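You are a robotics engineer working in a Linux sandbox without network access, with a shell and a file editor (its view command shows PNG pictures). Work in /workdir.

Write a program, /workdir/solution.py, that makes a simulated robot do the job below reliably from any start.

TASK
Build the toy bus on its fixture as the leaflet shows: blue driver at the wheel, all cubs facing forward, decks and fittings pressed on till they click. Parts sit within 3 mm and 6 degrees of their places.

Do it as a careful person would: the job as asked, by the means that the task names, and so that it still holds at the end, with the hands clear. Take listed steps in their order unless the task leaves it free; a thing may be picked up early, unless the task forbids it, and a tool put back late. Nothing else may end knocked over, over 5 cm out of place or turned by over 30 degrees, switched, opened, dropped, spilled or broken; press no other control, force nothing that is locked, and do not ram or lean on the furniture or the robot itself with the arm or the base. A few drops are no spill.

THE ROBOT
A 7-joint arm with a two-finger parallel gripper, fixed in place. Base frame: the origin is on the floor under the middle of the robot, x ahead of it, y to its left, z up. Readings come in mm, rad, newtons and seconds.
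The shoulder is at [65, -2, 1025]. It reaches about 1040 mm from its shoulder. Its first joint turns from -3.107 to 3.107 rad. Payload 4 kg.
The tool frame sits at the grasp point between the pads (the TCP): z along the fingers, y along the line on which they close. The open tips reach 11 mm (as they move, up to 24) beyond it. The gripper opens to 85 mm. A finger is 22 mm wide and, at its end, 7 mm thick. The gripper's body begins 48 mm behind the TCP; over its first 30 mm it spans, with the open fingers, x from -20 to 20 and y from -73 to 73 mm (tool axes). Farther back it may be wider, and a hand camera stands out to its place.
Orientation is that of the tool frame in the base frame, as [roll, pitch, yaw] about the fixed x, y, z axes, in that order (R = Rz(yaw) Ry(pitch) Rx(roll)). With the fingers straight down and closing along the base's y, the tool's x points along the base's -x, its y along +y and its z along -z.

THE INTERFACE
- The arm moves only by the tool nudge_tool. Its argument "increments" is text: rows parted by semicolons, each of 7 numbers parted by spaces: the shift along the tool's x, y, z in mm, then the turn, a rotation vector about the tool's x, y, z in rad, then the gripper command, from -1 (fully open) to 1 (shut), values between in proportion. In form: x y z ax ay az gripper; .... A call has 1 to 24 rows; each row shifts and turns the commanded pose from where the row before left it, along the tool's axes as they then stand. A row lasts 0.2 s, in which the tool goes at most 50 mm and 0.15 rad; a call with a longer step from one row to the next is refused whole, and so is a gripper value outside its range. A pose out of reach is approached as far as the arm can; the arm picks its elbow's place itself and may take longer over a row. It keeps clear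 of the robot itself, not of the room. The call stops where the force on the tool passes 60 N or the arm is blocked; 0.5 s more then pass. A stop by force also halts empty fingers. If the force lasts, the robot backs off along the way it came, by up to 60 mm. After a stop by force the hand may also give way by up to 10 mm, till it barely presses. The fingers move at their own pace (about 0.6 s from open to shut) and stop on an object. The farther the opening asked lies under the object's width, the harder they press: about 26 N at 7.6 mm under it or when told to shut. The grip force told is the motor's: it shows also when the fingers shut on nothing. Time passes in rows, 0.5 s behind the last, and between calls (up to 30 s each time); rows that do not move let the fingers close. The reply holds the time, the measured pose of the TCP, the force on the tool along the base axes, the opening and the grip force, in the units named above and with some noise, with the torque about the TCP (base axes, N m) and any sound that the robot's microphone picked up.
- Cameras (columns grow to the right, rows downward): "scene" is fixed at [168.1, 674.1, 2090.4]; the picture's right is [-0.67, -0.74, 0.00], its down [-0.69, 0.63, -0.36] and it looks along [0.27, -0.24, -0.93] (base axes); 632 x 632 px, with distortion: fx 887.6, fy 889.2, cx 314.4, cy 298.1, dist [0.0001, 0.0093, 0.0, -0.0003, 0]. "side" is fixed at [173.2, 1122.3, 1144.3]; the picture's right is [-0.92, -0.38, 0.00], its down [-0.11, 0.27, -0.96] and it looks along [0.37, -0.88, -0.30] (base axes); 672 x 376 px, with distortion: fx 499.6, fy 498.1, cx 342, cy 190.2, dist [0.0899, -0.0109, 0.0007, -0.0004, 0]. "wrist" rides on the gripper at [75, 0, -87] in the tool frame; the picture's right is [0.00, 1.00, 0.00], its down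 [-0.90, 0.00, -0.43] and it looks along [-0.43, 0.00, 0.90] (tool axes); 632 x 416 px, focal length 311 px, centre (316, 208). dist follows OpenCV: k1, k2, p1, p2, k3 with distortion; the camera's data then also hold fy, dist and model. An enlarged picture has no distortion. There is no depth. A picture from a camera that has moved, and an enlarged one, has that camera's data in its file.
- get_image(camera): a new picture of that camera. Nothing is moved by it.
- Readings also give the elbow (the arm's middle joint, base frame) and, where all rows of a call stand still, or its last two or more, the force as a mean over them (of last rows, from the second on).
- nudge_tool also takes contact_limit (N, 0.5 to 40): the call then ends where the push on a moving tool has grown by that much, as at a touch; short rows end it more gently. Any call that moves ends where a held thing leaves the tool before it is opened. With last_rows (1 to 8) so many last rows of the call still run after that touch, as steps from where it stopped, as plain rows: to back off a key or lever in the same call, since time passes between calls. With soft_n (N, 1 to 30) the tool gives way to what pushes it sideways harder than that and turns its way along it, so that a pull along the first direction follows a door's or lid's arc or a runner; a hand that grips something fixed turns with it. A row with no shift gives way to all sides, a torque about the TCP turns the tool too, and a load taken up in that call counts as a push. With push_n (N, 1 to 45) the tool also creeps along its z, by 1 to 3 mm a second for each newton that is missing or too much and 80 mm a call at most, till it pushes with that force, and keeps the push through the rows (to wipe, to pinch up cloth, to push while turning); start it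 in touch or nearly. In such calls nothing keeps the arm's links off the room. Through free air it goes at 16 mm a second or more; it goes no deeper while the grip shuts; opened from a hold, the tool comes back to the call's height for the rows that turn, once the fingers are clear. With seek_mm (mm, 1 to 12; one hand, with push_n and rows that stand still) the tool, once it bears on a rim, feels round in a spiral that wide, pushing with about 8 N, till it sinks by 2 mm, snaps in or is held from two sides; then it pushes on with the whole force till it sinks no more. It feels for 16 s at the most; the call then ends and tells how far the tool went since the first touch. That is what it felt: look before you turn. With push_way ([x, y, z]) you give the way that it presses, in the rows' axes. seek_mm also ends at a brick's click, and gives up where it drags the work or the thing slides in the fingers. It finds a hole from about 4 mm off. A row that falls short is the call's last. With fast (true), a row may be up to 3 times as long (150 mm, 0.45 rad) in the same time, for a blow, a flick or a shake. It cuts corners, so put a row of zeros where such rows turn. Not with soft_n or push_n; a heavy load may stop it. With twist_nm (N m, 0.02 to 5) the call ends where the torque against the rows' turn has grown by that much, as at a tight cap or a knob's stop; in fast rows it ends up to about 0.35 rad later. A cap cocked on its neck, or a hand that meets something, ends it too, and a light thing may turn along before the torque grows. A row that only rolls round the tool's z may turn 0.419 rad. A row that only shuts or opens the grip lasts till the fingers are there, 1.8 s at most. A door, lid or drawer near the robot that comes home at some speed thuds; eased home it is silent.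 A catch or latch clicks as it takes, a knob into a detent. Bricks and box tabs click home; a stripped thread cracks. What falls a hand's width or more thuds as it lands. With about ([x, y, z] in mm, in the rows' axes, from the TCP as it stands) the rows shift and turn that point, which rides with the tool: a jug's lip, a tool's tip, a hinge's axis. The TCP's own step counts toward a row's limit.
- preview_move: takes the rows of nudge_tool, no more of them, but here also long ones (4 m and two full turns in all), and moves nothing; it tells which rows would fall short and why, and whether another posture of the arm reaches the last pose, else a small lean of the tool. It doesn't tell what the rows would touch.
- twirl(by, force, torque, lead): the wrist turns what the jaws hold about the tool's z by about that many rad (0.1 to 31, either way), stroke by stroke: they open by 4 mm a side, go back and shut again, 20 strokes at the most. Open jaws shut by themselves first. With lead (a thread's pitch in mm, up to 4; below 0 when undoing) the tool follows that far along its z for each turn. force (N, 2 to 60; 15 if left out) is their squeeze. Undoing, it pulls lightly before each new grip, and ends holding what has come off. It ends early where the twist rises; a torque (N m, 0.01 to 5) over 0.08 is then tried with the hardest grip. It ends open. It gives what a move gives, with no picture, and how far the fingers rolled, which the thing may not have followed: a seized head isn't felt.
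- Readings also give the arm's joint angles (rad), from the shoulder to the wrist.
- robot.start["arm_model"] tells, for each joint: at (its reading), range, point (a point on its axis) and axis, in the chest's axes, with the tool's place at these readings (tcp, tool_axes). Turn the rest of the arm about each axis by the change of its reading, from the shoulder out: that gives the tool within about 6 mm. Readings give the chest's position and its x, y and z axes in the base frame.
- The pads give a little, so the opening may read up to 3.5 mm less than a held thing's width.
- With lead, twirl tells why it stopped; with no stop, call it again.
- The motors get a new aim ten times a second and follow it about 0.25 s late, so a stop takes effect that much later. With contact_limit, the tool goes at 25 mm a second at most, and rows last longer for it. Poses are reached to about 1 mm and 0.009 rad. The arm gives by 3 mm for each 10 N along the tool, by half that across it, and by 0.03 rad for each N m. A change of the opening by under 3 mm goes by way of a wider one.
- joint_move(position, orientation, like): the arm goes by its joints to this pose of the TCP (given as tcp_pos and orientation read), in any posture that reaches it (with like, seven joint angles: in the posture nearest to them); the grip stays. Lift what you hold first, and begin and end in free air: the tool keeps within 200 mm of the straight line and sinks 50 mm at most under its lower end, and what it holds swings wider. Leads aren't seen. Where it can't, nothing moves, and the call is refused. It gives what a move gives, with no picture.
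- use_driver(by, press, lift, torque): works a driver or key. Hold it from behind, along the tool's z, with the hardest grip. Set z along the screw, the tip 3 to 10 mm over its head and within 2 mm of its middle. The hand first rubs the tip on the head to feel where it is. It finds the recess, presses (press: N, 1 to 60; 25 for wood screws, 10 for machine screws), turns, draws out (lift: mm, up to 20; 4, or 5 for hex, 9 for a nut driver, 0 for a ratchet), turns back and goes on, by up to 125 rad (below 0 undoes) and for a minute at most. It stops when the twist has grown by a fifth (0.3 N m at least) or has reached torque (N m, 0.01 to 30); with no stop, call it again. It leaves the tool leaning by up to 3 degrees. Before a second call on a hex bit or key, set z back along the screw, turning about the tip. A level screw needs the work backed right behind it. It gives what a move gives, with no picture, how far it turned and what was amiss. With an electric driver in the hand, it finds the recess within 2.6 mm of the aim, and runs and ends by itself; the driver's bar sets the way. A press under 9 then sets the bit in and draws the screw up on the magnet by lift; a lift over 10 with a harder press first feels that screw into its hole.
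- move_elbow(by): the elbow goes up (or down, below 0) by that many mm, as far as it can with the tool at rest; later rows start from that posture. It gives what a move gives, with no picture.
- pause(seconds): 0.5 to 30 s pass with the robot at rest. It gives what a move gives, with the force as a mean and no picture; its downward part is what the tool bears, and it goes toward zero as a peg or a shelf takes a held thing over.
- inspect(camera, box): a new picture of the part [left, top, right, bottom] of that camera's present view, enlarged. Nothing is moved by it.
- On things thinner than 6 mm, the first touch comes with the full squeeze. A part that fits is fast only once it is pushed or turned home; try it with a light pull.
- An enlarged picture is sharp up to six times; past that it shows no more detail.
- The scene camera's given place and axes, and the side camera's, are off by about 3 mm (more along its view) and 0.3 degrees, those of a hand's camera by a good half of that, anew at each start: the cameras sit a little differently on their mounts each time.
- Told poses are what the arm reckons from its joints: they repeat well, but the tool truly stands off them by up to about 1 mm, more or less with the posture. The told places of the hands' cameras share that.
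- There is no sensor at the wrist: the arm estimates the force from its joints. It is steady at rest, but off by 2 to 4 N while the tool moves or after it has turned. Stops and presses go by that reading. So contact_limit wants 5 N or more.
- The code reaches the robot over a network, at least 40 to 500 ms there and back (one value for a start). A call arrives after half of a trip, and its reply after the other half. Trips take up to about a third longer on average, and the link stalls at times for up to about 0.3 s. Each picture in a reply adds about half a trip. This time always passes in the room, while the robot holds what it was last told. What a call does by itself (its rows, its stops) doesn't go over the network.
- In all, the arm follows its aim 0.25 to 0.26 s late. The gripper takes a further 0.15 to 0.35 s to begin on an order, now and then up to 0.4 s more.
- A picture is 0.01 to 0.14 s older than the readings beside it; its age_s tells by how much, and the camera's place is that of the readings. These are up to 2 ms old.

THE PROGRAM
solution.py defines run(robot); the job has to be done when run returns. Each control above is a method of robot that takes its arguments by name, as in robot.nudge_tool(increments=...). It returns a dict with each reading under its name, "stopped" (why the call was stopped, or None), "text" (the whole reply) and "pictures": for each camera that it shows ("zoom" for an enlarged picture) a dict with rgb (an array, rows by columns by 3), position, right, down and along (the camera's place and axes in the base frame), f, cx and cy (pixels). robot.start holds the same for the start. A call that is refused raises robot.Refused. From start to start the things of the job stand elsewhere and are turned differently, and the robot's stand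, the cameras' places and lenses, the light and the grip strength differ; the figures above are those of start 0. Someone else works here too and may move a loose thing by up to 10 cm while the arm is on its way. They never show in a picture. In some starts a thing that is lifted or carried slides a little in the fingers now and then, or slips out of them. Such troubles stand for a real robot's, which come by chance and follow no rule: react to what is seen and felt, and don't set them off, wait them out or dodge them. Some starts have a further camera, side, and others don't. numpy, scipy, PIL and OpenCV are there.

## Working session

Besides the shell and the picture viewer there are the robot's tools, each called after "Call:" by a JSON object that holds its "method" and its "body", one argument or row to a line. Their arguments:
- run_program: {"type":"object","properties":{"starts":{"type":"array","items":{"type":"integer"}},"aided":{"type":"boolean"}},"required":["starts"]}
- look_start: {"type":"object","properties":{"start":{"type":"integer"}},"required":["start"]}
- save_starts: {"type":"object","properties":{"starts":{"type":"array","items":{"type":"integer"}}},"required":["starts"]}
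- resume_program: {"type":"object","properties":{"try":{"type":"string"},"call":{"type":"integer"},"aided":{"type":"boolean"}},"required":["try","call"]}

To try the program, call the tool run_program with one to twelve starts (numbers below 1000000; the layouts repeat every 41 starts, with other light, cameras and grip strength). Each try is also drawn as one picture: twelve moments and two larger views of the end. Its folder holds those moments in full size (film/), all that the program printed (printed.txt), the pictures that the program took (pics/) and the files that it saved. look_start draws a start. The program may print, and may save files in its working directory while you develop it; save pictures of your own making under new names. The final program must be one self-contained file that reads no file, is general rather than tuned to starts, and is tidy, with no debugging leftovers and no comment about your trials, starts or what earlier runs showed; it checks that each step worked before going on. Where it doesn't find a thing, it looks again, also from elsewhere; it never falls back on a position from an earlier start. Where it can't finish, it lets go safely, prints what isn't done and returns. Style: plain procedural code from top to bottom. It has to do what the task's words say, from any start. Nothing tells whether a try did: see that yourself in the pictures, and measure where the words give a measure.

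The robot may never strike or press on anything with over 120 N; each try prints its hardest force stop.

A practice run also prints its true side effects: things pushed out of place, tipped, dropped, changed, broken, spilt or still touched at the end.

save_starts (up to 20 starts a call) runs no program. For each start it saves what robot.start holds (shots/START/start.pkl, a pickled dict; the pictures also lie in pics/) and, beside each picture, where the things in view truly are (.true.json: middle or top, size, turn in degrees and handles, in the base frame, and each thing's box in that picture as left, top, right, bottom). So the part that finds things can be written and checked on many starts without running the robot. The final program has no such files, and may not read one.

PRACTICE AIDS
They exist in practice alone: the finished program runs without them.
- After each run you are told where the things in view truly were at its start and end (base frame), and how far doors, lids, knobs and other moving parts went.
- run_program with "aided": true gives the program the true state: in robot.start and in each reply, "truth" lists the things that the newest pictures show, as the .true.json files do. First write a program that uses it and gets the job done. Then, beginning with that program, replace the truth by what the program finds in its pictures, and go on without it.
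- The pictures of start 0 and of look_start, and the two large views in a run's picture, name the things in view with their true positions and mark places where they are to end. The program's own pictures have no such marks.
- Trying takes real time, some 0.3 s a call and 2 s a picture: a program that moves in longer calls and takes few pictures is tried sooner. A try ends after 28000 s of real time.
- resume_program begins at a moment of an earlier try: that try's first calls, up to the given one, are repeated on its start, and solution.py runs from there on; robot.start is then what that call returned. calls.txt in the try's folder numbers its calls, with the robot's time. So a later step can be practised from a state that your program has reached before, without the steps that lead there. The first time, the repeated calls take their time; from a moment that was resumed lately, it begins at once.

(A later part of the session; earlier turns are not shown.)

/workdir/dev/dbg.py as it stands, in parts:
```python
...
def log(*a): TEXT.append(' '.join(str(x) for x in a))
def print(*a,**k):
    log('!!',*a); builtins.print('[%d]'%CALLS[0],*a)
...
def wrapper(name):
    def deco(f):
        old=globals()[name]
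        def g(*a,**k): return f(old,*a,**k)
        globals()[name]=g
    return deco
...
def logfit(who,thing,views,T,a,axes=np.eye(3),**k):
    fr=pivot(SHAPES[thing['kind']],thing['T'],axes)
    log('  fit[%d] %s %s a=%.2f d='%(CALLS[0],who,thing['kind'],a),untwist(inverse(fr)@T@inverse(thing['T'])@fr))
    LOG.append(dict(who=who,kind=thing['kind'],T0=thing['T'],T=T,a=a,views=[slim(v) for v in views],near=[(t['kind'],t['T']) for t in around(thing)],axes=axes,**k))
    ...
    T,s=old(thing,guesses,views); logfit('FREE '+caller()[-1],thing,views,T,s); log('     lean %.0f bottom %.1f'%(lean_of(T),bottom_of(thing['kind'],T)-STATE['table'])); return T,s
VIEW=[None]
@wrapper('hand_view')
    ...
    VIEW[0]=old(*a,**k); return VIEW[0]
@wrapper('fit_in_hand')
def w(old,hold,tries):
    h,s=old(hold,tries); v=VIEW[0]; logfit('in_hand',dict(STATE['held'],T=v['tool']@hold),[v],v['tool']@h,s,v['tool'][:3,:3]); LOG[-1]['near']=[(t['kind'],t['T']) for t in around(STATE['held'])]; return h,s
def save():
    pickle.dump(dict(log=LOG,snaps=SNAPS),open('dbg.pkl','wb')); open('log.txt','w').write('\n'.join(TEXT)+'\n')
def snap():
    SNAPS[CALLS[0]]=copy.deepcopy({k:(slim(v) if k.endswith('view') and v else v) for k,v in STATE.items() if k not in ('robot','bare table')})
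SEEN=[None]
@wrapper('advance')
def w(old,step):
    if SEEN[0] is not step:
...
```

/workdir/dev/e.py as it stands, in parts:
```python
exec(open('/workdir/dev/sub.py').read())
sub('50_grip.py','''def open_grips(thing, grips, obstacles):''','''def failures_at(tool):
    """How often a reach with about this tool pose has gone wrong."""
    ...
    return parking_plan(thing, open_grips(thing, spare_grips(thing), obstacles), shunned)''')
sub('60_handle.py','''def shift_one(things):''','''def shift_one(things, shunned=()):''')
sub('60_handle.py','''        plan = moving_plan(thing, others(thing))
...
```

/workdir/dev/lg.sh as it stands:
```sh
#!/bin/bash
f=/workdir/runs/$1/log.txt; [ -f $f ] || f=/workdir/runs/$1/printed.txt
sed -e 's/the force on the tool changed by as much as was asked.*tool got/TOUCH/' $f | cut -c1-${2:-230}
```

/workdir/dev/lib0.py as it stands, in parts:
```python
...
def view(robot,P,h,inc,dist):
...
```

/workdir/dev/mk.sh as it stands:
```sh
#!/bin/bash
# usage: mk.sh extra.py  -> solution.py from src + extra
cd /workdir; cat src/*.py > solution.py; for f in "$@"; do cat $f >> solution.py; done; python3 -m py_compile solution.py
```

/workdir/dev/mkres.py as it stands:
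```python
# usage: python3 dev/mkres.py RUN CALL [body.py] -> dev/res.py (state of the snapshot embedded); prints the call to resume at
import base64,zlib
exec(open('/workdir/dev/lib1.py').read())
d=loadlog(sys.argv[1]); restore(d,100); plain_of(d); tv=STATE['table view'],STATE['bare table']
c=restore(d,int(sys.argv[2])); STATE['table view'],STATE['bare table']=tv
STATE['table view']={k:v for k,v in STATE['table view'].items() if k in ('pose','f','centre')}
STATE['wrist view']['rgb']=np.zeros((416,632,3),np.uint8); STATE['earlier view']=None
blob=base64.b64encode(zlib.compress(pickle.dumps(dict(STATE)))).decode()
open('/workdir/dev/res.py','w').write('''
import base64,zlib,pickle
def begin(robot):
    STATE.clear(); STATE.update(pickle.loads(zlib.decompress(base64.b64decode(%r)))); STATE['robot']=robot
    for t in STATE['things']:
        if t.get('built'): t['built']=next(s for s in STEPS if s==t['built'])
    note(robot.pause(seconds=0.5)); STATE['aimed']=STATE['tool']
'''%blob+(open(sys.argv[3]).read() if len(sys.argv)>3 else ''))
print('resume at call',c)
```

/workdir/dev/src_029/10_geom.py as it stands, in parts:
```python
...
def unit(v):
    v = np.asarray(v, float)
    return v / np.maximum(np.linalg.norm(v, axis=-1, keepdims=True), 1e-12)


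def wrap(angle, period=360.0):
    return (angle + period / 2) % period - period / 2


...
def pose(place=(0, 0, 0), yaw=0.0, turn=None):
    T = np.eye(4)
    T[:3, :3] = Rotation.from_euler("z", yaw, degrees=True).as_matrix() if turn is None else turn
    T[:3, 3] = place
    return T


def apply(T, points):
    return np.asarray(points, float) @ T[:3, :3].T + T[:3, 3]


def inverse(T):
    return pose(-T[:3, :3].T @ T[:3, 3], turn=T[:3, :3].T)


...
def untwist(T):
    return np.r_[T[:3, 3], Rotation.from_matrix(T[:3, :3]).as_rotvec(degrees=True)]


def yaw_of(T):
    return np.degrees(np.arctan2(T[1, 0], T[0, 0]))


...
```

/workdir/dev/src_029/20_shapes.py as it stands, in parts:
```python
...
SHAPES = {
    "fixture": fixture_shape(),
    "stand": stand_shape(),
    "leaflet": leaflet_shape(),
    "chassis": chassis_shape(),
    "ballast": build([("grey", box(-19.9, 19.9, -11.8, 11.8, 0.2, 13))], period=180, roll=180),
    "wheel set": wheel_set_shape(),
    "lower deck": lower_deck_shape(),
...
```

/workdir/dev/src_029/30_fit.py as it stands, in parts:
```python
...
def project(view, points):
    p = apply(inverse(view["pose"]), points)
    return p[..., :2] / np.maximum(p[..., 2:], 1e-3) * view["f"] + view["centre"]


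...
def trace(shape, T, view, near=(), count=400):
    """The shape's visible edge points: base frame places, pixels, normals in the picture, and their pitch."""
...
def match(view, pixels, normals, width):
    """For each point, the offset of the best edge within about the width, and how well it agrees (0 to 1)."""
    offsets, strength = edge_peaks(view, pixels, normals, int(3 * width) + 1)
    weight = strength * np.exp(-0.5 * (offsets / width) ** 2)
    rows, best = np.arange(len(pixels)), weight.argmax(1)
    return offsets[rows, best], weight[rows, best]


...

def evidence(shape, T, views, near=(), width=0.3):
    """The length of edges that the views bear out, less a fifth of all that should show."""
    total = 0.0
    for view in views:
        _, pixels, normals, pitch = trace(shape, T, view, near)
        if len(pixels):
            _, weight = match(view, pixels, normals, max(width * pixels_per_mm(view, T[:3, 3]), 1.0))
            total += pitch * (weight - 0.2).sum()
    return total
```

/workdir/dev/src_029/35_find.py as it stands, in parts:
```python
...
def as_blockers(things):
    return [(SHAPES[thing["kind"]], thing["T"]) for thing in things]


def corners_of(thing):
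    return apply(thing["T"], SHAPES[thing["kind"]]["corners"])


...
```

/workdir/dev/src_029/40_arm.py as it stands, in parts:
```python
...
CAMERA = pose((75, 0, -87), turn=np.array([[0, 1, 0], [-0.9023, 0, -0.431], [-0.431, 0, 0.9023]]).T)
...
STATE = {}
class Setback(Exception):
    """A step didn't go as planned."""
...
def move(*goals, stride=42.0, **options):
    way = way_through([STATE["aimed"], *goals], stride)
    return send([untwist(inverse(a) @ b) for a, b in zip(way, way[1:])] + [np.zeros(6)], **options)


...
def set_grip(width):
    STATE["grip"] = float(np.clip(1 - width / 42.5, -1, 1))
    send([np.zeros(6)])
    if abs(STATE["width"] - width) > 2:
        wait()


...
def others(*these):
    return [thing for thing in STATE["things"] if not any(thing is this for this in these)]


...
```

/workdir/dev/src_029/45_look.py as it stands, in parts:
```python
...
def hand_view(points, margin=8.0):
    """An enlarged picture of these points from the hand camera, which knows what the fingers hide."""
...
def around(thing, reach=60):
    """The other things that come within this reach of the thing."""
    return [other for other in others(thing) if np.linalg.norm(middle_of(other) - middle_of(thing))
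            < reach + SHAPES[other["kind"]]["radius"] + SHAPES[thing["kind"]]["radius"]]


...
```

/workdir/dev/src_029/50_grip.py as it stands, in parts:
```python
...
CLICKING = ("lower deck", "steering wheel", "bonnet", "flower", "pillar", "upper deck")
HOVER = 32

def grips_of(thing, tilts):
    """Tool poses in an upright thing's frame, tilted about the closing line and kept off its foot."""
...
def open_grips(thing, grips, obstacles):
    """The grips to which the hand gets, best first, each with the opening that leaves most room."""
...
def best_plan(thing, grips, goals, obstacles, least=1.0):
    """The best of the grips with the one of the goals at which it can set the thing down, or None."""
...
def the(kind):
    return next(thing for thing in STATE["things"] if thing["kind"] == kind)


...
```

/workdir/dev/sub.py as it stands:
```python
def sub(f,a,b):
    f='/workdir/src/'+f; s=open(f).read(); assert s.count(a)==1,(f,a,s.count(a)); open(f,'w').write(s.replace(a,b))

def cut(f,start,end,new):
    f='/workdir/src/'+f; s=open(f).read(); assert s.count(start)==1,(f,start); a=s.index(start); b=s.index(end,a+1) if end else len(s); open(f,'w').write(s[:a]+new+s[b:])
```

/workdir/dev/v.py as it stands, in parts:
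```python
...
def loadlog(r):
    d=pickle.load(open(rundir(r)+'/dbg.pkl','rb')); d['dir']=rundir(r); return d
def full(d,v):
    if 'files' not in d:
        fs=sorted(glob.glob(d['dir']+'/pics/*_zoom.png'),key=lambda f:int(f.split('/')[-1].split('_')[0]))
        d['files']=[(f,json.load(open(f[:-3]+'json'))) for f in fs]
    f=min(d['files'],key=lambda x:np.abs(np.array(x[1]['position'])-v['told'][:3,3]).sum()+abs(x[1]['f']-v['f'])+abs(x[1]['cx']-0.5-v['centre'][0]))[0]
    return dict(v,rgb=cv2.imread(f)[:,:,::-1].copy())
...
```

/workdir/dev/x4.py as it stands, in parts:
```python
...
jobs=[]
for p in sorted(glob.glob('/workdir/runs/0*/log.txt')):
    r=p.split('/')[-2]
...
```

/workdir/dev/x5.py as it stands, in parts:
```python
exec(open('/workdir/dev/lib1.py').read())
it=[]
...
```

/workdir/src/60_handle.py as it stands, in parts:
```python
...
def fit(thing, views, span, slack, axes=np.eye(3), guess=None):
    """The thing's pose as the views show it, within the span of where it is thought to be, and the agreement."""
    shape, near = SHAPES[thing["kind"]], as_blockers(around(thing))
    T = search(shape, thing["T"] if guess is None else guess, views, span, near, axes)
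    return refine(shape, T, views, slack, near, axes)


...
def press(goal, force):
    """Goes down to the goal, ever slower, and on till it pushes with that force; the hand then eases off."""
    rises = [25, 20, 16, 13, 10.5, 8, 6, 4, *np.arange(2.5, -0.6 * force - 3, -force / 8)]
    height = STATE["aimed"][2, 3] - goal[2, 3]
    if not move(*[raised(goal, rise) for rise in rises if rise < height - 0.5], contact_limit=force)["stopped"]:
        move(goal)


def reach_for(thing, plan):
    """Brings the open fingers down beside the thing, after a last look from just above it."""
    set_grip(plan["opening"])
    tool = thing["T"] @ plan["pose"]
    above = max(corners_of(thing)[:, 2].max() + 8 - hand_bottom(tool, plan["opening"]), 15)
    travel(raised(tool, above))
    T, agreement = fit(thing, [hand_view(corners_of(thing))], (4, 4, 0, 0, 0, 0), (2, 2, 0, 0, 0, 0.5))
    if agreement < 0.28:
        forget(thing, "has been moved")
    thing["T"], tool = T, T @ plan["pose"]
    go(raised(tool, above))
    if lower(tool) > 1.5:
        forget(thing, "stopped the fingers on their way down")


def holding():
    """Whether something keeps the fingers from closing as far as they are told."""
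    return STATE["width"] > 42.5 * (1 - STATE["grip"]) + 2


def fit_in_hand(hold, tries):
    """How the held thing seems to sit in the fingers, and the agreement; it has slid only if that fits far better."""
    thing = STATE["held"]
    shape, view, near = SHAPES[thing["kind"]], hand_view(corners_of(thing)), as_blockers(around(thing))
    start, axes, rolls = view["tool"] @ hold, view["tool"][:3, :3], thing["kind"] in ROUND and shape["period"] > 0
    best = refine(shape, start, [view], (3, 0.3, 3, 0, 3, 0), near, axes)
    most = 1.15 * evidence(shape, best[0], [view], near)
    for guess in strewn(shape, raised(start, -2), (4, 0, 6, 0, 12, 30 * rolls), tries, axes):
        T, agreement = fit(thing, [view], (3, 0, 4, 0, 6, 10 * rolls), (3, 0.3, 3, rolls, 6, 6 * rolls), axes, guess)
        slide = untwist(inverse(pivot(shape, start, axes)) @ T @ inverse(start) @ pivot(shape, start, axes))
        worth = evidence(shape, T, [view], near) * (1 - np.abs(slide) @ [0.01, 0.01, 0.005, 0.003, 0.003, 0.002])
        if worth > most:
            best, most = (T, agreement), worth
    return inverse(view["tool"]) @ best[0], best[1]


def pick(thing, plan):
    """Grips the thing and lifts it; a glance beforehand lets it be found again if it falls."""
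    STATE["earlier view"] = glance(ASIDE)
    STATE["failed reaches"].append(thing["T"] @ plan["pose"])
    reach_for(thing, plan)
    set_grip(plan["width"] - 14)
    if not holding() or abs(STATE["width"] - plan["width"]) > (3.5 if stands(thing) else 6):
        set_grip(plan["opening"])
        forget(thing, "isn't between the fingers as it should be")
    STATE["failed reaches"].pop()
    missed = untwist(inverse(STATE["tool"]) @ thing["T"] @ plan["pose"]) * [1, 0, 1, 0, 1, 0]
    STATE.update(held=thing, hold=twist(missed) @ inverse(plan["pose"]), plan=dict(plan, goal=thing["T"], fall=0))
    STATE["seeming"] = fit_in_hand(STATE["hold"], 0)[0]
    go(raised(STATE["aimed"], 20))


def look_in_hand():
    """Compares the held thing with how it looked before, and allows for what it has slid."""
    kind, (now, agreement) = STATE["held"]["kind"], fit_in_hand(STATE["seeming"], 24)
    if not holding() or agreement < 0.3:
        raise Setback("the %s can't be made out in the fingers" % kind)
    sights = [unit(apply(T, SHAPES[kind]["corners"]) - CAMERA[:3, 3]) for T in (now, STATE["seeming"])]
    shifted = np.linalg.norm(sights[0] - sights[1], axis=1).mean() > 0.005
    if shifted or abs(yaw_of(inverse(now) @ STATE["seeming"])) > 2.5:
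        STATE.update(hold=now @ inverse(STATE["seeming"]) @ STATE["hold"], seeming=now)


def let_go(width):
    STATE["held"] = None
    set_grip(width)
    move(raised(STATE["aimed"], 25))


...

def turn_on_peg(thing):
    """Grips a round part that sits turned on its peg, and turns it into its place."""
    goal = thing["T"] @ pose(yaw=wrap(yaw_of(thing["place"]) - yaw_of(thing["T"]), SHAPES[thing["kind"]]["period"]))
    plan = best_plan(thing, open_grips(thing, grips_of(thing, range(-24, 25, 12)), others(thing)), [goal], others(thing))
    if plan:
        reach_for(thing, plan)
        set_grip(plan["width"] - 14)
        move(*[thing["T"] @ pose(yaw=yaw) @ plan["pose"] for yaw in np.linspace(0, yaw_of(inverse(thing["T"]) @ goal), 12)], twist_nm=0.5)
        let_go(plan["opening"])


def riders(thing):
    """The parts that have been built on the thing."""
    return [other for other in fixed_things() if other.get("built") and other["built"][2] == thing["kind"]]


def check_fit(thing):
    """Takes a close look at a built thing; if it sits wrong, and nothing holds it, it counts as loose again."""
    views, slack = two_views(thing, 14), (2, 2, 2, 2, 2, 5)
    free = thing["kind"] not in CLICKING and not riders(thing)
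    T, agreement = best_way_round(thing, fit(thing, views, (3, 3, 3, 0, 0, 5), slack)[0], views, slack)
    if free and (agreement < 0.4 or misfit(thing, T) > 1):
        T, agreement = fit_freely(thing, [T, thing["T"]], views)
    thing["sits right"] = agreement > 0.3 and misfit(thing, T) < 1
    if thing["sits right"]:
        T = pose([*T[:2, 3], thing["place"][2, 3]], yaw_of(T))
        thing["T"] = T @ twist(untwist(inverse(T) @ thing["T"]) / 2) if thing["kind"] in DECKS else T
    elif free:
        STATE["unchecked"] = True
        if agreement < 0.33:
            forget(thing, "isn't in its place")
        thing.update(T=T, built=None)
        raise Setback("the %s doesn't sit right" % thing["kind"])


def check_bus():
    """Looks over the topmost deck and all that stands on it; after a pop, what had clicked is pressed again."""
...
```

```bash
cd /workdir && cat > dev/x6.py <<'E'
exec(open('/workdir/dev/lib1.py').read())
from multiprocessing import Pool
def shown_again(shape, before, seeming, view, hold):
    points, pixels, normals, _ = trace(shape, before["tool"] @ seeming, before)
    offset, weight = match(before, pixels, normals, 3.0)
    there = project(view, apply(view["tool"] @ hold @ inverse(before["tool"] @ seeming), points))
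    there += normals * offset[:, None] * view["f"] / before["f"]
    return weight @ match(view, there, normals, 1.2)[1] / weight.sum()
def job(r):
    d=loadlog(r); out=[]
    es=[e for e in d['log'] if e['who'] in('in_hand','reach_for','check_fit')]
    for i,e in enumerate(es[:-2]):
        if e['who']=='reach_for' and es[i+1]['who']==es[i+2]['who']=='in_hand':
            a,b=es[i+1],es[i+2]; sh=SHAPES[a['kind']]
            s0=inverse(a['views'][0]['tool'])@a['T']; s1=inverse(b['views'][0]['tool'])@b['T']
            sights=[unit(apply(T,sh["corners"])-CAMERA[:3,3]) for T in (s0,s1)]
            sft=np.linalg.norm(sights[0]-sights[1],axis=1).mean(); yw=yaw_of(inverse(s0)@s1)
            if sft>0.005 or abs(yw)>2.5:
                va,vb=full(d,a['views'][0]),full(d,b['views'][0])
                h0,h1=shown_again(sh,va,s0,vb,s0),shown_again(sh,va,s0,vb,s1)
                nxt=es[i+3] if i+3<len(es) else None
                res=wrap(yaw_of(inverse(nxt['T0'])@nxt['T']),sh['period'] or 1) if nxt and nxt['who']=='check_fit' else 99
                out.append((a['kind'],h1/h0,h0,h1,r,vb['call'],untwist(s1@inverse(s0)),res))
    return out
runs=[p.split('/')[-2] for p in sorted(glob.glob('/workdir/runs/0*/log.txt')) if p.split('/')[-2][:3] in ('019','024','026','027','029')]
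with Pool(2) as P: R=sum(P.map(job,runs),[])
np.set_printoptions(precision=1)
for k,q,h0,h1,r,c,u,res in sorted(R,key=lambda x:x[:2]):
    if k!='wheel set' or abs(u[2])>1: print('%-10s %.2f (%.2f %.2f) %s %d'%(k[:10],q,h0,h1,r.replace('_start',':'),c),u,'%.1f'%res)
E
OMP_NUM_THREADS=1 OPENBLAS_NUM_THREADS=1 python3 dev/x6.py
```

```text
ballast    22.82 (0.04 0.81) 024:56 123 [-0.3 -0.1  2.4  0.  -0.6 -0. ] 0.2
bonnet     0.76 (0.74 0.56) 029:97 403 [ 2.4 -0.   0.   0.  -6.3 -0. ] 99.0
bonnet     1.13 (0.72 0.81) 026:143 362 [-4.1 -0.1  2.2 -0.   7.4  0. ] 99.0
bonnet     1.45 (0.39 0.57) 029:98 499 [ 3.  -0.   0.2 -0.  -7.4 -0. ] 0.3
bonnet     1.54 (0.44 0.68) 029:99 361 [ 1.8 -0.   0.9 -0.  -5.   0. ] 0.2
bonnet     1.68 (0.32 0.54) 026:90 374 [ 2.4 -0.   0.8  0.  -6.4 -0. ] 0.4
bonnet     2.95 (0.26 0.75) 027:69 355 [-1.3 -0.   2.6  0.   2.6 -0. ] 0.5
chassis    2.32 (0.28 0.65) 019:55 47 [-0.  -0.2  4.2 -0.  -0.7 -0. ] 0.0
cub        0.60 (0.78 0.47) 027:86 692 [-0.1  0.4  0.2  1.6  0.1 -2.6] -2.7
cub        0.64 (0.80 0.51) 029:107 630 [-0.3  0.2  0.4  1.1  0.7 -3.5] -4.1
cub        1.07 (0.54 0.57) 026:63 532 [-0.1  0.2 -0.3  1.   0.7  4.7] 0.0
cub        1.54 (0.09 0.13) 026:63 397 [  7.6  -1.    5.4  -1.1  -0.9 -25.7] 99.0
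cub        2.14 (0.29 0.62) 027:69 681 [-0.5  0.1 -0.6  0.4  0.6 15.8] 0.3
cub        2.15 (0.33 0.71) 026:84 788 [  0.3   0.1  -1.1   0.4   0.  -13.6] 1.0
cub        2.31 (0.15 0.35) 027:89 288 [ 1.1 -0.3 -3.  -1.2  0.3  0.2] 0.0
cub        2.55 (0.13 0.33) 019:53 335 [ 0.5 -0.  -0.9  0.6 -1.9 -3.2] -1.8
cub        2.95 (0.13 0.38) 029:96 290 [ 0.3 -0.2 -1.2 -1.8 -1.2 -1.5] 0.5
cub        3.12 (0.23 0.73) 024:95 602 [ 0.5  0.2 -0.8  2.  -0.8  9.2] -1.0
cub        3.36 (0.05 0.18) 019:50 881 [ 9.2  0.3  7.   0.9 -8.8  0.1] 0.0
cub        3.41 (0.17 0.56) 027:91 340 [-0.1  0.  -0.6 -0.2 -0.1  6.6] 0.5
cub        3.46 (0.18 0.64) 029:99 265 [-0.   0.  -0.9  1.   0.6 13. ] 0.1
cub        4.49 (0.14 0.63) 026:136 802 [-0.3  0.4 -1.6  2.3  0.3 -0.7] -1.0
cub        5.08 (0.11 0.57) 029:106 654 [ 0.1  0.5 -1.1  2.1 -0.4 -1. ] -0.9
cub        5.67 (0.13 0.77) 027:65 353 [-0.  -0.4 -1.9 -2.1 -0.7  2.3] 0.9
cub        6.37 (0.10 0.67) 019:50 775 [ 0.8  0.4 -3.6  2.6 -0.7 -2.5] -1.8
cub        7.27 (0.07 0.49) 019:46 688 [-0.8  0.3 -2.1  1.7  0.  -2.4] -2.2
cub        7.59 (0.08 0.62) 027:89 650 [-0.3 -0.5 -3.7 -2.9 -0.1 -2.5] -1.9
flower     0.70 (0.71 0.50) 027:67 402 [-0.  -0.2  0.1 -0.8 -0.2  3.1] 2.5
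flower     10.27 (0.07 0.71) 019:50 543 [-0.9 -0.   2.6  0.   0.3 -0. ] 0.4
lower deck 0.65 (0.78 0.50) 024:52 215 [-0.3 -0.   4.3  0.   2.6  0. ] 0.1
lower deck 0.72 (0.88 0.64) 026:84 253 [ 0.4 -0.   1.9  0.   1.  -0. ] 0.0
lower deck 0.76 (0.82 0.62) 024:51 189 [-1.4 -0.   1.3 -0.   0.   0. ] 0.1
lower deck 0.77 (0.81 0.62) 026:101 195 [ 0.1  0.   2.1 -0.   0.5 -0. ] 0.4
lower deck 0.78 (0.78 0.61) 024:42 190 [ 0.2 -0.   2.8  0.   1.3  0. ] -0.1
lower deck 0.78 (0.74 0.57) 029:110 193 [ 1.  -0.2  0.6 -0.  -0.7 -0. ] 0.3
lower deck 0.78 (0.83 0.64) 024:59 192 [ 0.2  0.   2.1  0.   1.1 -0. ] -0.2
lower deck 0.78 (0.81 0.63) 029:107 194 [ 0.3 -0.1  2.  -0.   0.7  0. ] -0.1
lower deck 0.79 (0.81 0.64) 026:100 201 [ 0.2 -0.   1.9  0.   0.7  0. ] -0.2
lower deck 0.79 (0.77 0.61) 027:92 194 [ 0.1  0.   2.5  0.   1.  -0. ] 0.1
lower deck 0.80 (0.81 0.65) 029:103 208 [0.1 0.  1.9 0.  0.9 0. ] -0.1
lower deck 0.81 (0.83 0.67) 026:93 195 [ 0.2 -0.   2.1 -0.   0.8 -0. ] -0.0
lower deck 0.81 (0.76 0.61) 027:91 193 [-0.4 -0.1  1.5  0.   0.  -0. ] 0.0
lower deck 0.82 (0.85 0.69) 027:88 193 [-0.5  0.   3.4  0.   2.1 -0. ] -0.1
lower deck 0.85 (0.72 0.61) 029:99 204 [ 0.1  0.   3.   0.   1.  -0. ] 0.4
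lower deck 0.85 (0.74 0.63) 026:136 300 [-0.  -0.1  2.4  0.   0.8  0. ] 0.0
lower deck 0.85 (0.79 0.68) 019:48 214 [0.2 0.  1.9 0.  0.7 0. ] 0.2
lower deck 0.87 (0.73 0.64) 024:49 193 [ 0.1 -0.   2.5  0.   0.8 -0. ] -0.1
lower deck 0.96 (0.74 0.71) 029:98 280 [ 0.   0.   1.4 -0.   0.3  0. ] -0.0
lower deck 1.43 (0.42 0.60) 029:106 194 [-0.   0.1  4.4  0.   1.2 -0. ] 0.1
lower deck 3.95 (0.09 0.36) 024:95 189 [-3.2  0.1 13.5 -0.   3.4  0. ] 0.2
pillar     2.24 (0.25 0.56) 019:53 519 [-1.   0.2  2.9  0.   0.7  0. ] -0.3
pillar     2.77 (0.20 0.56) 026:101 443 [ 0.3 -0.1  1.6 -0.  -0.3  0. ] 0.3
pillar     3.30 (0.19 0.63) 026:101 536 [0.  0.1 1.7 0.  0.2 0. ] 0.4
pillar     4.27 (0.12 0.53) 019:46 510 [-0.3 -0.   2.1  0.   0.5  0. ] -0.5
pillar     4.48 (0.12 0.54) 019:48 424 [-0.3  0.   2.7  0.   0.3  0. ] -0.4
steering w 2.38 (0.20 0.47) 019:46 215 [ -1.    0.1   0.5   0.3   0.5 -24.5] 0.4
steering w 2.92 (0.17 0.51) 019:48 242 [ 0.1  0.1 -0.9  0.2 -0.2 27.5] 0.2
upper deck 0.79 (0.78 0.62) 024:42 546 [ 0.7 -0.1  0.7 -0.   0.3  0. ] 0.0
upper deck 2.79 (0.32 0.91) 026:136 673 [-1.4 -0.1  3.2  0.  -2.7 -0. ] -0.1
upper deck 2.97 (0.26 0.78) 029:96 661 [-0.9 -0.   5.   0.   1.3 -0. ] -0.1
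upper deck 3.03 (0.29 0.87) 019:50 713 [-1.4  0.   3.5 -0.  -0.8  0. ] -0.1
wheel set  2.20 (0.34 0.74) 027:64 150 [ 0.5 -0.   1.7  0.  -3.5 -0. ] 0.5
wheel set  3.04 (0.27 0.82) 024:54 135 [-0.1 -0.   2.4  0.  -4.5 -0. ] -0.0
wheel set  4.00 (0.18 0.73) 029:105 148 [-0.3 -0.   5.7  0.  -0.1 -0. ] 0.0
wheel set  4.79 (0.16 0.75) 019:48 137 [-0.4 -0.   4.5  0.   6.6 -0. ] 0.1
windscreen 1.67 (0.33 0.55) 024:95 573 [ 1.3  0.   4.  -0.  -3.5 -0. ] 0.3
windscreen 2.94 (0.17 0.50) 019:45 636 [ 0.9  0.   2.5 -0.  -1.1  0. ] -0.2
windscreen 3.11 (0.24 0.73) 027:91 673 [ 0.4 -0.   3.6 -0.  -0.1 -0. ] -0.2
windscreen 4.49 (0.15 0.66) 027:89 589 [ 0.8 -0.   1.9 -0.  -0.9 -0. ] 0.4
windscreen 5.48 (0.14 0.79) 019:50 745 [-1.  -0.1  3.3 -0.   0.5  0. ] -0.2
```

```bash
cd /workdir && python3 - <<'E'
exec(open('/workdir/dev/sub.py').read())
sub('30_fit.py','''def evidence(shape, T, views''','''def edges_kept(shape, T, before, now):
    """The share of the shape's edges in the earlier view that the camera shows at the very same place now."""
    _, pixels, normals, _ = trace(shape, T, before)
    if len(pixels) < 10:
        return 0.0
    offset, weight = match(before, pixels, normals, 3.0)
    there = (pixels + normals * offset[:, None] - before["centre"]) * now["f"] / before["f"] + now["centre"]
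    return np.average(match(now, there, normals, 1.2)[1], weights=weight + 1e-6)


def evidence(shape, T, views''')
sub('60_handle.py','''def fit_in_hand(hold, tries):''','''def fit_in_hand(view, hold, tries):''')
sub('60_handle.py','''    shape, view, near = SHAPES[thing["kind"]], hand_view(corners_of(thing)), as_blockers(around(thing))
''','''    shape, near = SHAPES[thing["kind"]], as_blockers(around(thing))
''')
sub('60_handle.py','''    STATE["seeming"] = fit_in_hand(STATE["hold"], 0)[0]
''','''    STATE["held view"] = hand_view(corners_of(thing))
    STATE["seeming"] = fit_in_hand(STATE["held view"], STATE["hold"], 0)[0]
''')
cut('60_handle.py','def look_in_hand():','def let_go','''def look_in_hand():
    """Compares the held thing with how it looked before, and allows for what it has slid."""
    kind, then, before = STATE["held"]["kind"], STATE["seeming"], STATE["held view"]
    view = hand_view(corners_of(STATE["held"]))
    now, agreement = fit_in_hand(view, then, 24)
    if not holding() or agreement < 0.3:
        raise Setback("the %s can't be made out in the fingers" % kind)
    sights = [unit(apply(T, SHAPES[kind]["corners"]) - CAMERA[:3, 3]) for T in (now, then)]
    shift, roll = np.linalg.norm(sights[0] - sights[1], axis=1).mean(), abs(yaw_of(inverse(now) @ then))
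    changed = edges_kept(SHAPES[kind], before["tool"] @ then, before, view) < 0.65
    if roll > 6 or changed and (shift > 0.005 or roll > 2.5):
        STATE.update({"hold": now @ inverse(then) @ STATE["hold"], "seeming": now, "held view": view})


''')
cut('60_handle.py','def turn_on_peg(thing):','def riders','''def turn_on_peg(thing):
    """Grips a round part that sits turned on its peg, turns it into its place and presses it home again."""
    start, rest = thing["T"], others(thing)
    turn = wrap(yaw_of(thing["place"]) - yaw_of(start), SHAPES[thing["kind"]]["period"])
    grips = open_grips(thing, grips_of(thing, range(-36, 37, 12)), rest)
    plan = best_plan(thing, grips, [start @ pose(yaw=turn)], rest)
    if plan:
        reach_for(thing, plan)
        set_grip(plan["width"] - 14)
        move(*[thing["T"] @ pose(yaw=yaw) @ plan["pose"] for yaw in np.linspace(0, turn, 12)], twist_nm=0.5)
        press(STATE["aimed"], 9)
        let_go(plan["opening"])


''')
sub('60_handle.py','''        raise Setback("the %s doesn't sit right" % thing["kind"])
''','''        raise Setback("the %s doesn't sit right" % thing["kind"])
    elif thing["kind"] in TURNABLE:
        thing["T"] = pose(thing["place"][:3, 3], yaw_of(T))
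''')
sub('60_handle.py','''    check_fit(thing)
    STATE["earlier view"] = None
''','''    check_fit(thing)
    for _ in range(2):
        if thing["kind"] in TURNABLE and not thing["sits right"]:
            turn_on_peg(thing)
            check_fit(thing)
    STATE["earlier view"] = None
''')
sub('50_grip.py','''HOVER = 32''','''TURNABLE = ("steering wheel", "flower")
HOVER = 32''')
s=open('dev/dbg.py').read()
a=s.index("VIEW=[None]"); b=s.index("def save():")
s=s[:a]+'''@wrapper('fit_in_hand')
def w(old,v,hold,tries):
    h,s=old(v,hold,tries); logfit('in_hand',dict(STATE['held'],T=v['tool']@hold),[v],v['tool']@h,s,v['tool'][:3,:3]); LOG[-1]['near']=[(t['kind'],t['T']) for t in around(STATE['held'])]; return h,s
@wrapper('edges_kept')
def w(old,*a):
    k=old(*a); log('  kept %.2f'%k); return k
@wrapper('turn_on_peg')
def w(old,thing):
    print('TURN',thing['kind']); old(thing)
'''+s[b:]
open('dev/dbg.py','w').write(s)
E
sed -n '/^def check_fit/,/^def check_bus/p;/^def fit_on/,$p' src/60_handle.py; sed -n 312,317p runs/029_start98/calls.txt; dev/lg.sh 029_start98 | grep -v move_elbow | awk '/STEP 10 /,/STEP 11 /'
```

```text
def check_fit(thing):
    """Takes a close look at a built thing; if it sits wrong, and nothing holds it, it counts as loose again."""
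    views, slack = two_views(thing, 14), (2, 2, 2, 2, 2, 5)
    free = thing["kind"] not in CLICKING and not riders(thing)
    T, agreement = best_way_round(thing, fit(thing, views, (3, 3, 3, 0, 0, 5), slack)[0], views, slack)
    if free and (agreement < 0.4 or misfit(thing, T) > 1):
        T, agreement = fit_freely(thing, [T, thing["T"]], views)
    thing["sits right"] = agreement > 0.3 and misfit(thing, T) < 1
    if thing["sits right"]:
        T = pose([*T[:2, 3], thing["place"][2, 3]], yaw_of(T))
        thing["T"] = T @ twist(untwist(inverse(T) @ thing["T"]) / 2) if thing["kind"] in DECKS else T
    elif free:
        STATE["unchecked"] = True
        if agreement < 0.33:
            forget(thing, "isn't in its place")
        thing.update(T=T, built=None)
        raise Setback("the %s doesn't sit right" % thing["kind"])
    elif thing["kind"] in TURNABLE:
        thing["T"] = pose(thing["place"][:3, 3], yaw_of(T))


def check_bus():
def fit_on(thing, plan, step):
    pick(thing, plan)
    insert(thing, plan["goal"])
    let_go(STATE["width"] + 6)
    thing.update(built=step, T=plan["goal"], place=plan["goal"])
    check_fit(thing)
    for _ in range(2):
        if thing["kind"] in TURNABLE and not thing["sits right"]:
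            turn_on_peg(thing)
            check_fit(thing)
    STATE["earlier view"] = None


312 612.5 s inspect
313 615.2 s nudge_tool
314 616.0 s nudge_tool
315 617.1 s nudge_tool
316 621.6 s nudge_tool
317 622.8 s nudge_tool
STEP 10 ('flower', None, 'bonnet', (1.4, 0, 15.2)) call 512 t=1037 cpu 146
  fit[518] look_over flower a=0.58 d= [-0.44 -0.12  0.16 -0.   -0.    0.53]
  pick flower [565.25 384.65 740.9 ] yaw 51.8 lean 0 tilt 0 w 17.7 29.7 room 5.9 to [650.4  170.06 810.3 ] lean 0 
  fit[526] reach_for flower a=0.62 d= [ 0.05 -0.09  0.    0.   -0.   -0.01]
  fit[531] in_hand flower a=0.63 d= [ 0.23 -0.03  0.02  0.   -0.26 -0.  ]
  held w=17.2 f=22.9
  fit[534] in_hand flower a=0.65 d= [-0.4  -0.    0.57  0.   -0.25 -0.  ]
    [536]  heard: snap | stopped in row 17: TOUCH tcp [649.8 169.8 843.1] w 17.2 
  pressed 9: off [-0.11 -0.1  -0.4 ] F [ 0.8 -2.7  2.4]
  fit[543] check_fit flower a=0.61 d= [ 0.15 -0.11  0.24 -0.21  0.69  0.8 ]
STEP 11 ('pillar', None, 'lower deck', (-76, -19, 30)) call 543 t=1095 cpu 150
```

```bash
cd /workdir && cat > dev/body.py <<'E'
old_insert, old_advance = insert, advance
def insert(thing, goal):
    old_insert(thing, goal @ pose(yaw=-27 if thing['kind']=='flower' else 0))
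def advance(step):
    w=the('steering wheel')
    if 'tested' not in STATE:
        STATE['tested']=1
        check_fit(w); turn_on_peg(w); check_fit(w)
    assert step[0]!='pillar', 'end of test'
    old_advance(step)
E
python3 dev/mkres.py 029_start98 323 dev/body.py && dev/mk.sh dev/res.py dev/dbg.py
```

```text
resume at call 323
```

Call:
{"method": "resume_program", "body": {
  "try": "029_start98",
  "call": 323
}}

```text
start 98: the program ran to its end; ended at 1163 s after 263 calls; force stops 0; side effects: none; picture: runs/031_start98/film.png
truly, at the start (base frame, mm): bus chassis middle [495.0, 559.0, 750.0], turned 137.0 degrees; ballast weight middle [560.0, 172.0, 746.0], turned 72.0 degrees; wheel set middle [565.0, 36.0, 763.0], turned -90.0 degrees; wheel set middle [565.0, -26.0, 763.0], turned -90.0 degrees; windscreen middle [462.0, 267.0, 755.0], turned -75.0 degrees; blue driver cub middle [800.0, 249.0, 761.0], turned -108.0 degrees; green passenger cub middle [714.0, 244.0, 761.0], turned 18.0 degrees; green passenger cub middle [755.0, 152.0, 761.0], turned -147.0 degrees; orange passenger cub middle [624.0, 113.0, 761.0], turned -34.0 degrees; orange passenger cub middle [725.0, -3.0, 761.0], turned -109.0 degrees; orange passenger cub middle [883.0, -49.0, 761.0], turned 95.0 degrees; lower deck middle [643.0, 554.0, 759.0], turned 104.0 degrees; steering wheel middle [540.0, 251.0, 748.0], turned 179.0 degrees; deck pillar middle [761.0, -103.0, 765.0], turned -173.0 degrees; deck pillar middle [806.0, -88.0, 765.0], turned -101.0 degrees; deck pillar middle [725.0, 85.0, 765.0], turned 52.0 degrees
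truly, at the end (base frame, mm): bus chassis middle [650.0, 240.0, 766.0], turned -90.0 degrees; wheel set middle [651.0, 293.0, 771.0], turned -90.0 degrees; wheel set middle [650.0, 189.0, 771.0], turned 90.0 degrees; windscreen middle [462.0, 267.0, 755.0], turned -75.0 degrees; blue driver cub middle [651.0, 221.0, 803.0], turned -1.0 degrees; green passenger cub middle [650.0, 292.0, 803.0], turned 0.0 degrees; green passenger cub middle [651.0, 256.0, 803.0], turned 0.0 degrees; orange passenger cub middle [624.0, 113.0, 761.0], turned -34.0 degrees; orange passenger cub middle [725.0, -3.0, 761.0], turned -109.0 degrees; orange passenger cub middle [883.0, -49.0, 761.0], turned 95.0 degrees; lower deck middle [650.0, 240.0, 783.0], turned -90.0 degrees; steering wheel middle [651.0, 199.0, 802.0], turned 151.0 degrees; deck pillar middle [761.0, -103.0, 765.0], turned -173.0 degrees; deck pillar middle [806.0, -88.0, 765.0], turned -101.0 degrees; deck pillar middle [725.0, 85.0, 765.0], turned 52.0 degrees; deck pillar middle [660.0, -196.0, 765.0], turned -86.0 degrees
[7] TURN steering wheel
[245] TURN flower
[263] Traceback (most recent call last):
  File "solution.py", line 2197, in w
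    try: old(Spy(robot))
         ~~~^^^^^^^^^^^^
  File "solution.py", line 2071, in run
    advance(open_steps()[0])
    ~~~~~~~^^^^^^^^^^^^^^^^^
  File "solution.py", line 2124, in g
    def g(*a,**k): return f(old,*a,**k)
                          ~^^^^^^^^^^^^
  File "solution.py", line 2167, in w
    snap(); return old(step)
                   ~~~^^^^^^
  File "solution.py", line 2096, in advance
    assert step[0]!='pillar', 'end of test'
           ^^^^^^^^^^^^^^^^^
AssertionError: end of test

[263] END pics 58 t=1162 cpu 67
```

```bash
cd /workdir; dev/lg.sh 031_start98 | grep -v move_elbow | head -14;  dev/lg.sh 031_start98 | grep -v move_elbow | awk '/STEP 9 /,/STEP 11 /'; grep kept runs/031_start98/log.txt | tr '\n' ' '
```

```text
STEP 6 ('cub', 'green', 'lower deck', (-52, 0, 18)) call 1 t=634 cpu 1
  fit[7] check_fit steering wheel a=0.84 d= [ 0.25 -0.1   0.45 -0.18  0.09 21.52]
!! TURN steering wheel
  fit[11] reach_for steering wheel a=0.79 d= [-0.08  0.16  0.    0.    0.    0.11]
    [17]  stopped in row 8: TOUCH tcp [649.8 198.9 829. ] w 18.8 
  pressed 9: off [ 0.01  0.08 -0.11] F [-1.  -0.3  0.1]
  fit[24] check_fit steering wheel a=0.70 d= [ 0.59 -0.17  0.21  0.56  0.55 98.48]
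  fit[31] look_over cub a=0.60 d= [-0.02 -0.26 -0.09 -0.    0.    0.99]
  SHIFT cub [714.05 244.46 740.8 ] yaw -72.1 lean 0 tilt 0 w 22.2 34.2 room 5.9 to [542.11 208.64 741.1 ] lean 0 {'blue': 0.0, 'green': 1.38, 'orange': 0.0}
  fit[38] reach_for cub a=0.68 d= [-0.32  0.08  0.   -0.   -0.   -0.02]
  fit[43] in_hand cub a=0.52 d= [ 0.3  -0.28 -0.23  0.   -0.57 -0.  ]
  held w=21.1 f=22.7
    [46]  stopped in row 17: TOUCH tcp [542.2 207.7 785.3] w 21.1 
  pressed 6: off [ 0.19 -0.13 -0.2 ] F [-0.1 -2.4  1.5]
STEP 9 ('bonnet', None, 'lower deck', (68.5, 0, 30)) call 150 t=942 cpu 52
  fit[156] look_over bonnet a=0.67 d= [-0.68 -0.09  1.17  0.   -0.    0.25]
  SHIFT bonnet [737.74 303.54 740.8 ] yaw -106.0 lean 0 tilt 16 w 28.0 40.0 room 6.0 to [527.68 333.08 741.1 ] lean 0 
  fit[165] reach_for bonnet a=0.71 d= [ 0.14  0.07 -0.    0.   -0.    0.08]
  fit[170] in_hand bonnet a=0.76 d= [-0.12 -0.   -0.29  0.    1.33  0.  ]
  held w=28.8 f=23.1
    [175]  stopped in row 19: TOUCH tcp [531.  330.8 767.8] w 28.8 
  pressed 6: off [-0.15 -0.28 -0.4 ] F [ 0.3  0.3 -1.1]
  fit[183] look_over bonnet a=0.66 d= [ 0.51 -0.48  0.53  0.    0.    0.19]
  pick bonnet [528.19 332.59 741.1 ] yaw 60.2 lean 0 tilt 0 w 47.9 59.9 room 6.0 to [649.84 171.14 795.1 ] lean 0 
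  fit[190] reach_for bonnet a=0.66 d= [-0.31 -0.27  0.    0.   -0.   -0.22]
  fit[195] in_hand bonnet a=0.65 d= [-0.11 -0.    1.01 -0.    0.95  0.  ]
  held w=48.0 f=22.9
  fit[199] in_hand bonnet a=0.75 d= [ 0.75 -0.04  0.49 -0.   -6.59  0.  ]
  kept 0.41
  SLID [ 2.6  -0.04  0.3  -0.   -6.59  0.  ]
    [203]  heard: snap | stopped in row 17: TOUCH tcp [650.4 176.9 822.5] w 48.0 
  pressed 9: off [0.58 0.2  1.32] F [-0.6  1.   1.1]
  fit[212] check_fit bonnet a=0.66 d= [ 0.21  0.43 -0.13 -0.97 -0.82  1.02]
STEP 10 ('flower', None, 'bonnet', (1.4, 0, 15.2)) call 212 t=1069 cpu 60
  fit[219] look_over flower a=0.60 d= [-0.36 -0.26  0.19 -0.   -0.    0.89]
  pick flower [565.39 384.68 740.9 ] yaw 51.7 lean 0 tilt 0 w 17.7 29.7 room 5.9 to [650.24 169.98 810.3 ] lean 0 
  fit[228] reach_for flower a=0.60 d= [-0.4  -0.01  0.    0.   -0.    0.03]
  fit[233] in_hand flower a=0.62 d= [ 0.38  0.05  0.03  0.    0.21 -0.  ]
  held w=17.2 f=22.6
  fit[236] in_hand flower a=0.67 d= [-0.34 -0.01  0.43  0.   -0.23  0.  ]
  kept 0.77
    [238]  heard: snap | stopped in row 18: TOUCH tcp [650.1 170.2 842.1] w 17.2 
  pressed 9: off [ 0.05  0.2  -0.2 ] F [-1.1 -1.5  0.6]
  fit[245] check_fit flower a=0.61 d= [-0.08 -0.36  0.15 -0.16 -0.05 44.68]
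!! TURN flower
  fit[249] reach_for flower a=0.63 d= [ 0.09  0.07  0.   -0.   -0.    0.02]
    [255]  stopped in row 7: TOUCH tcp [650.2 170.6 842.8] w 17.2 
  pressed 9: off [-0.02  0.42  0.24] F [-0.5  0.2  1.3]
  fit[263] check_fit flower a=0.55 d= [ 0.06 -0.24 -0.08 -0.38 -0.62 27.65]
STEP 11 ('pillar', None, 'lower deck', (-76, -19, 30)) call 263 t=1162 cpu 67
  kept 0.76   kept 0.73   kept 0.79   kept 0.41   kept 0.77 
```

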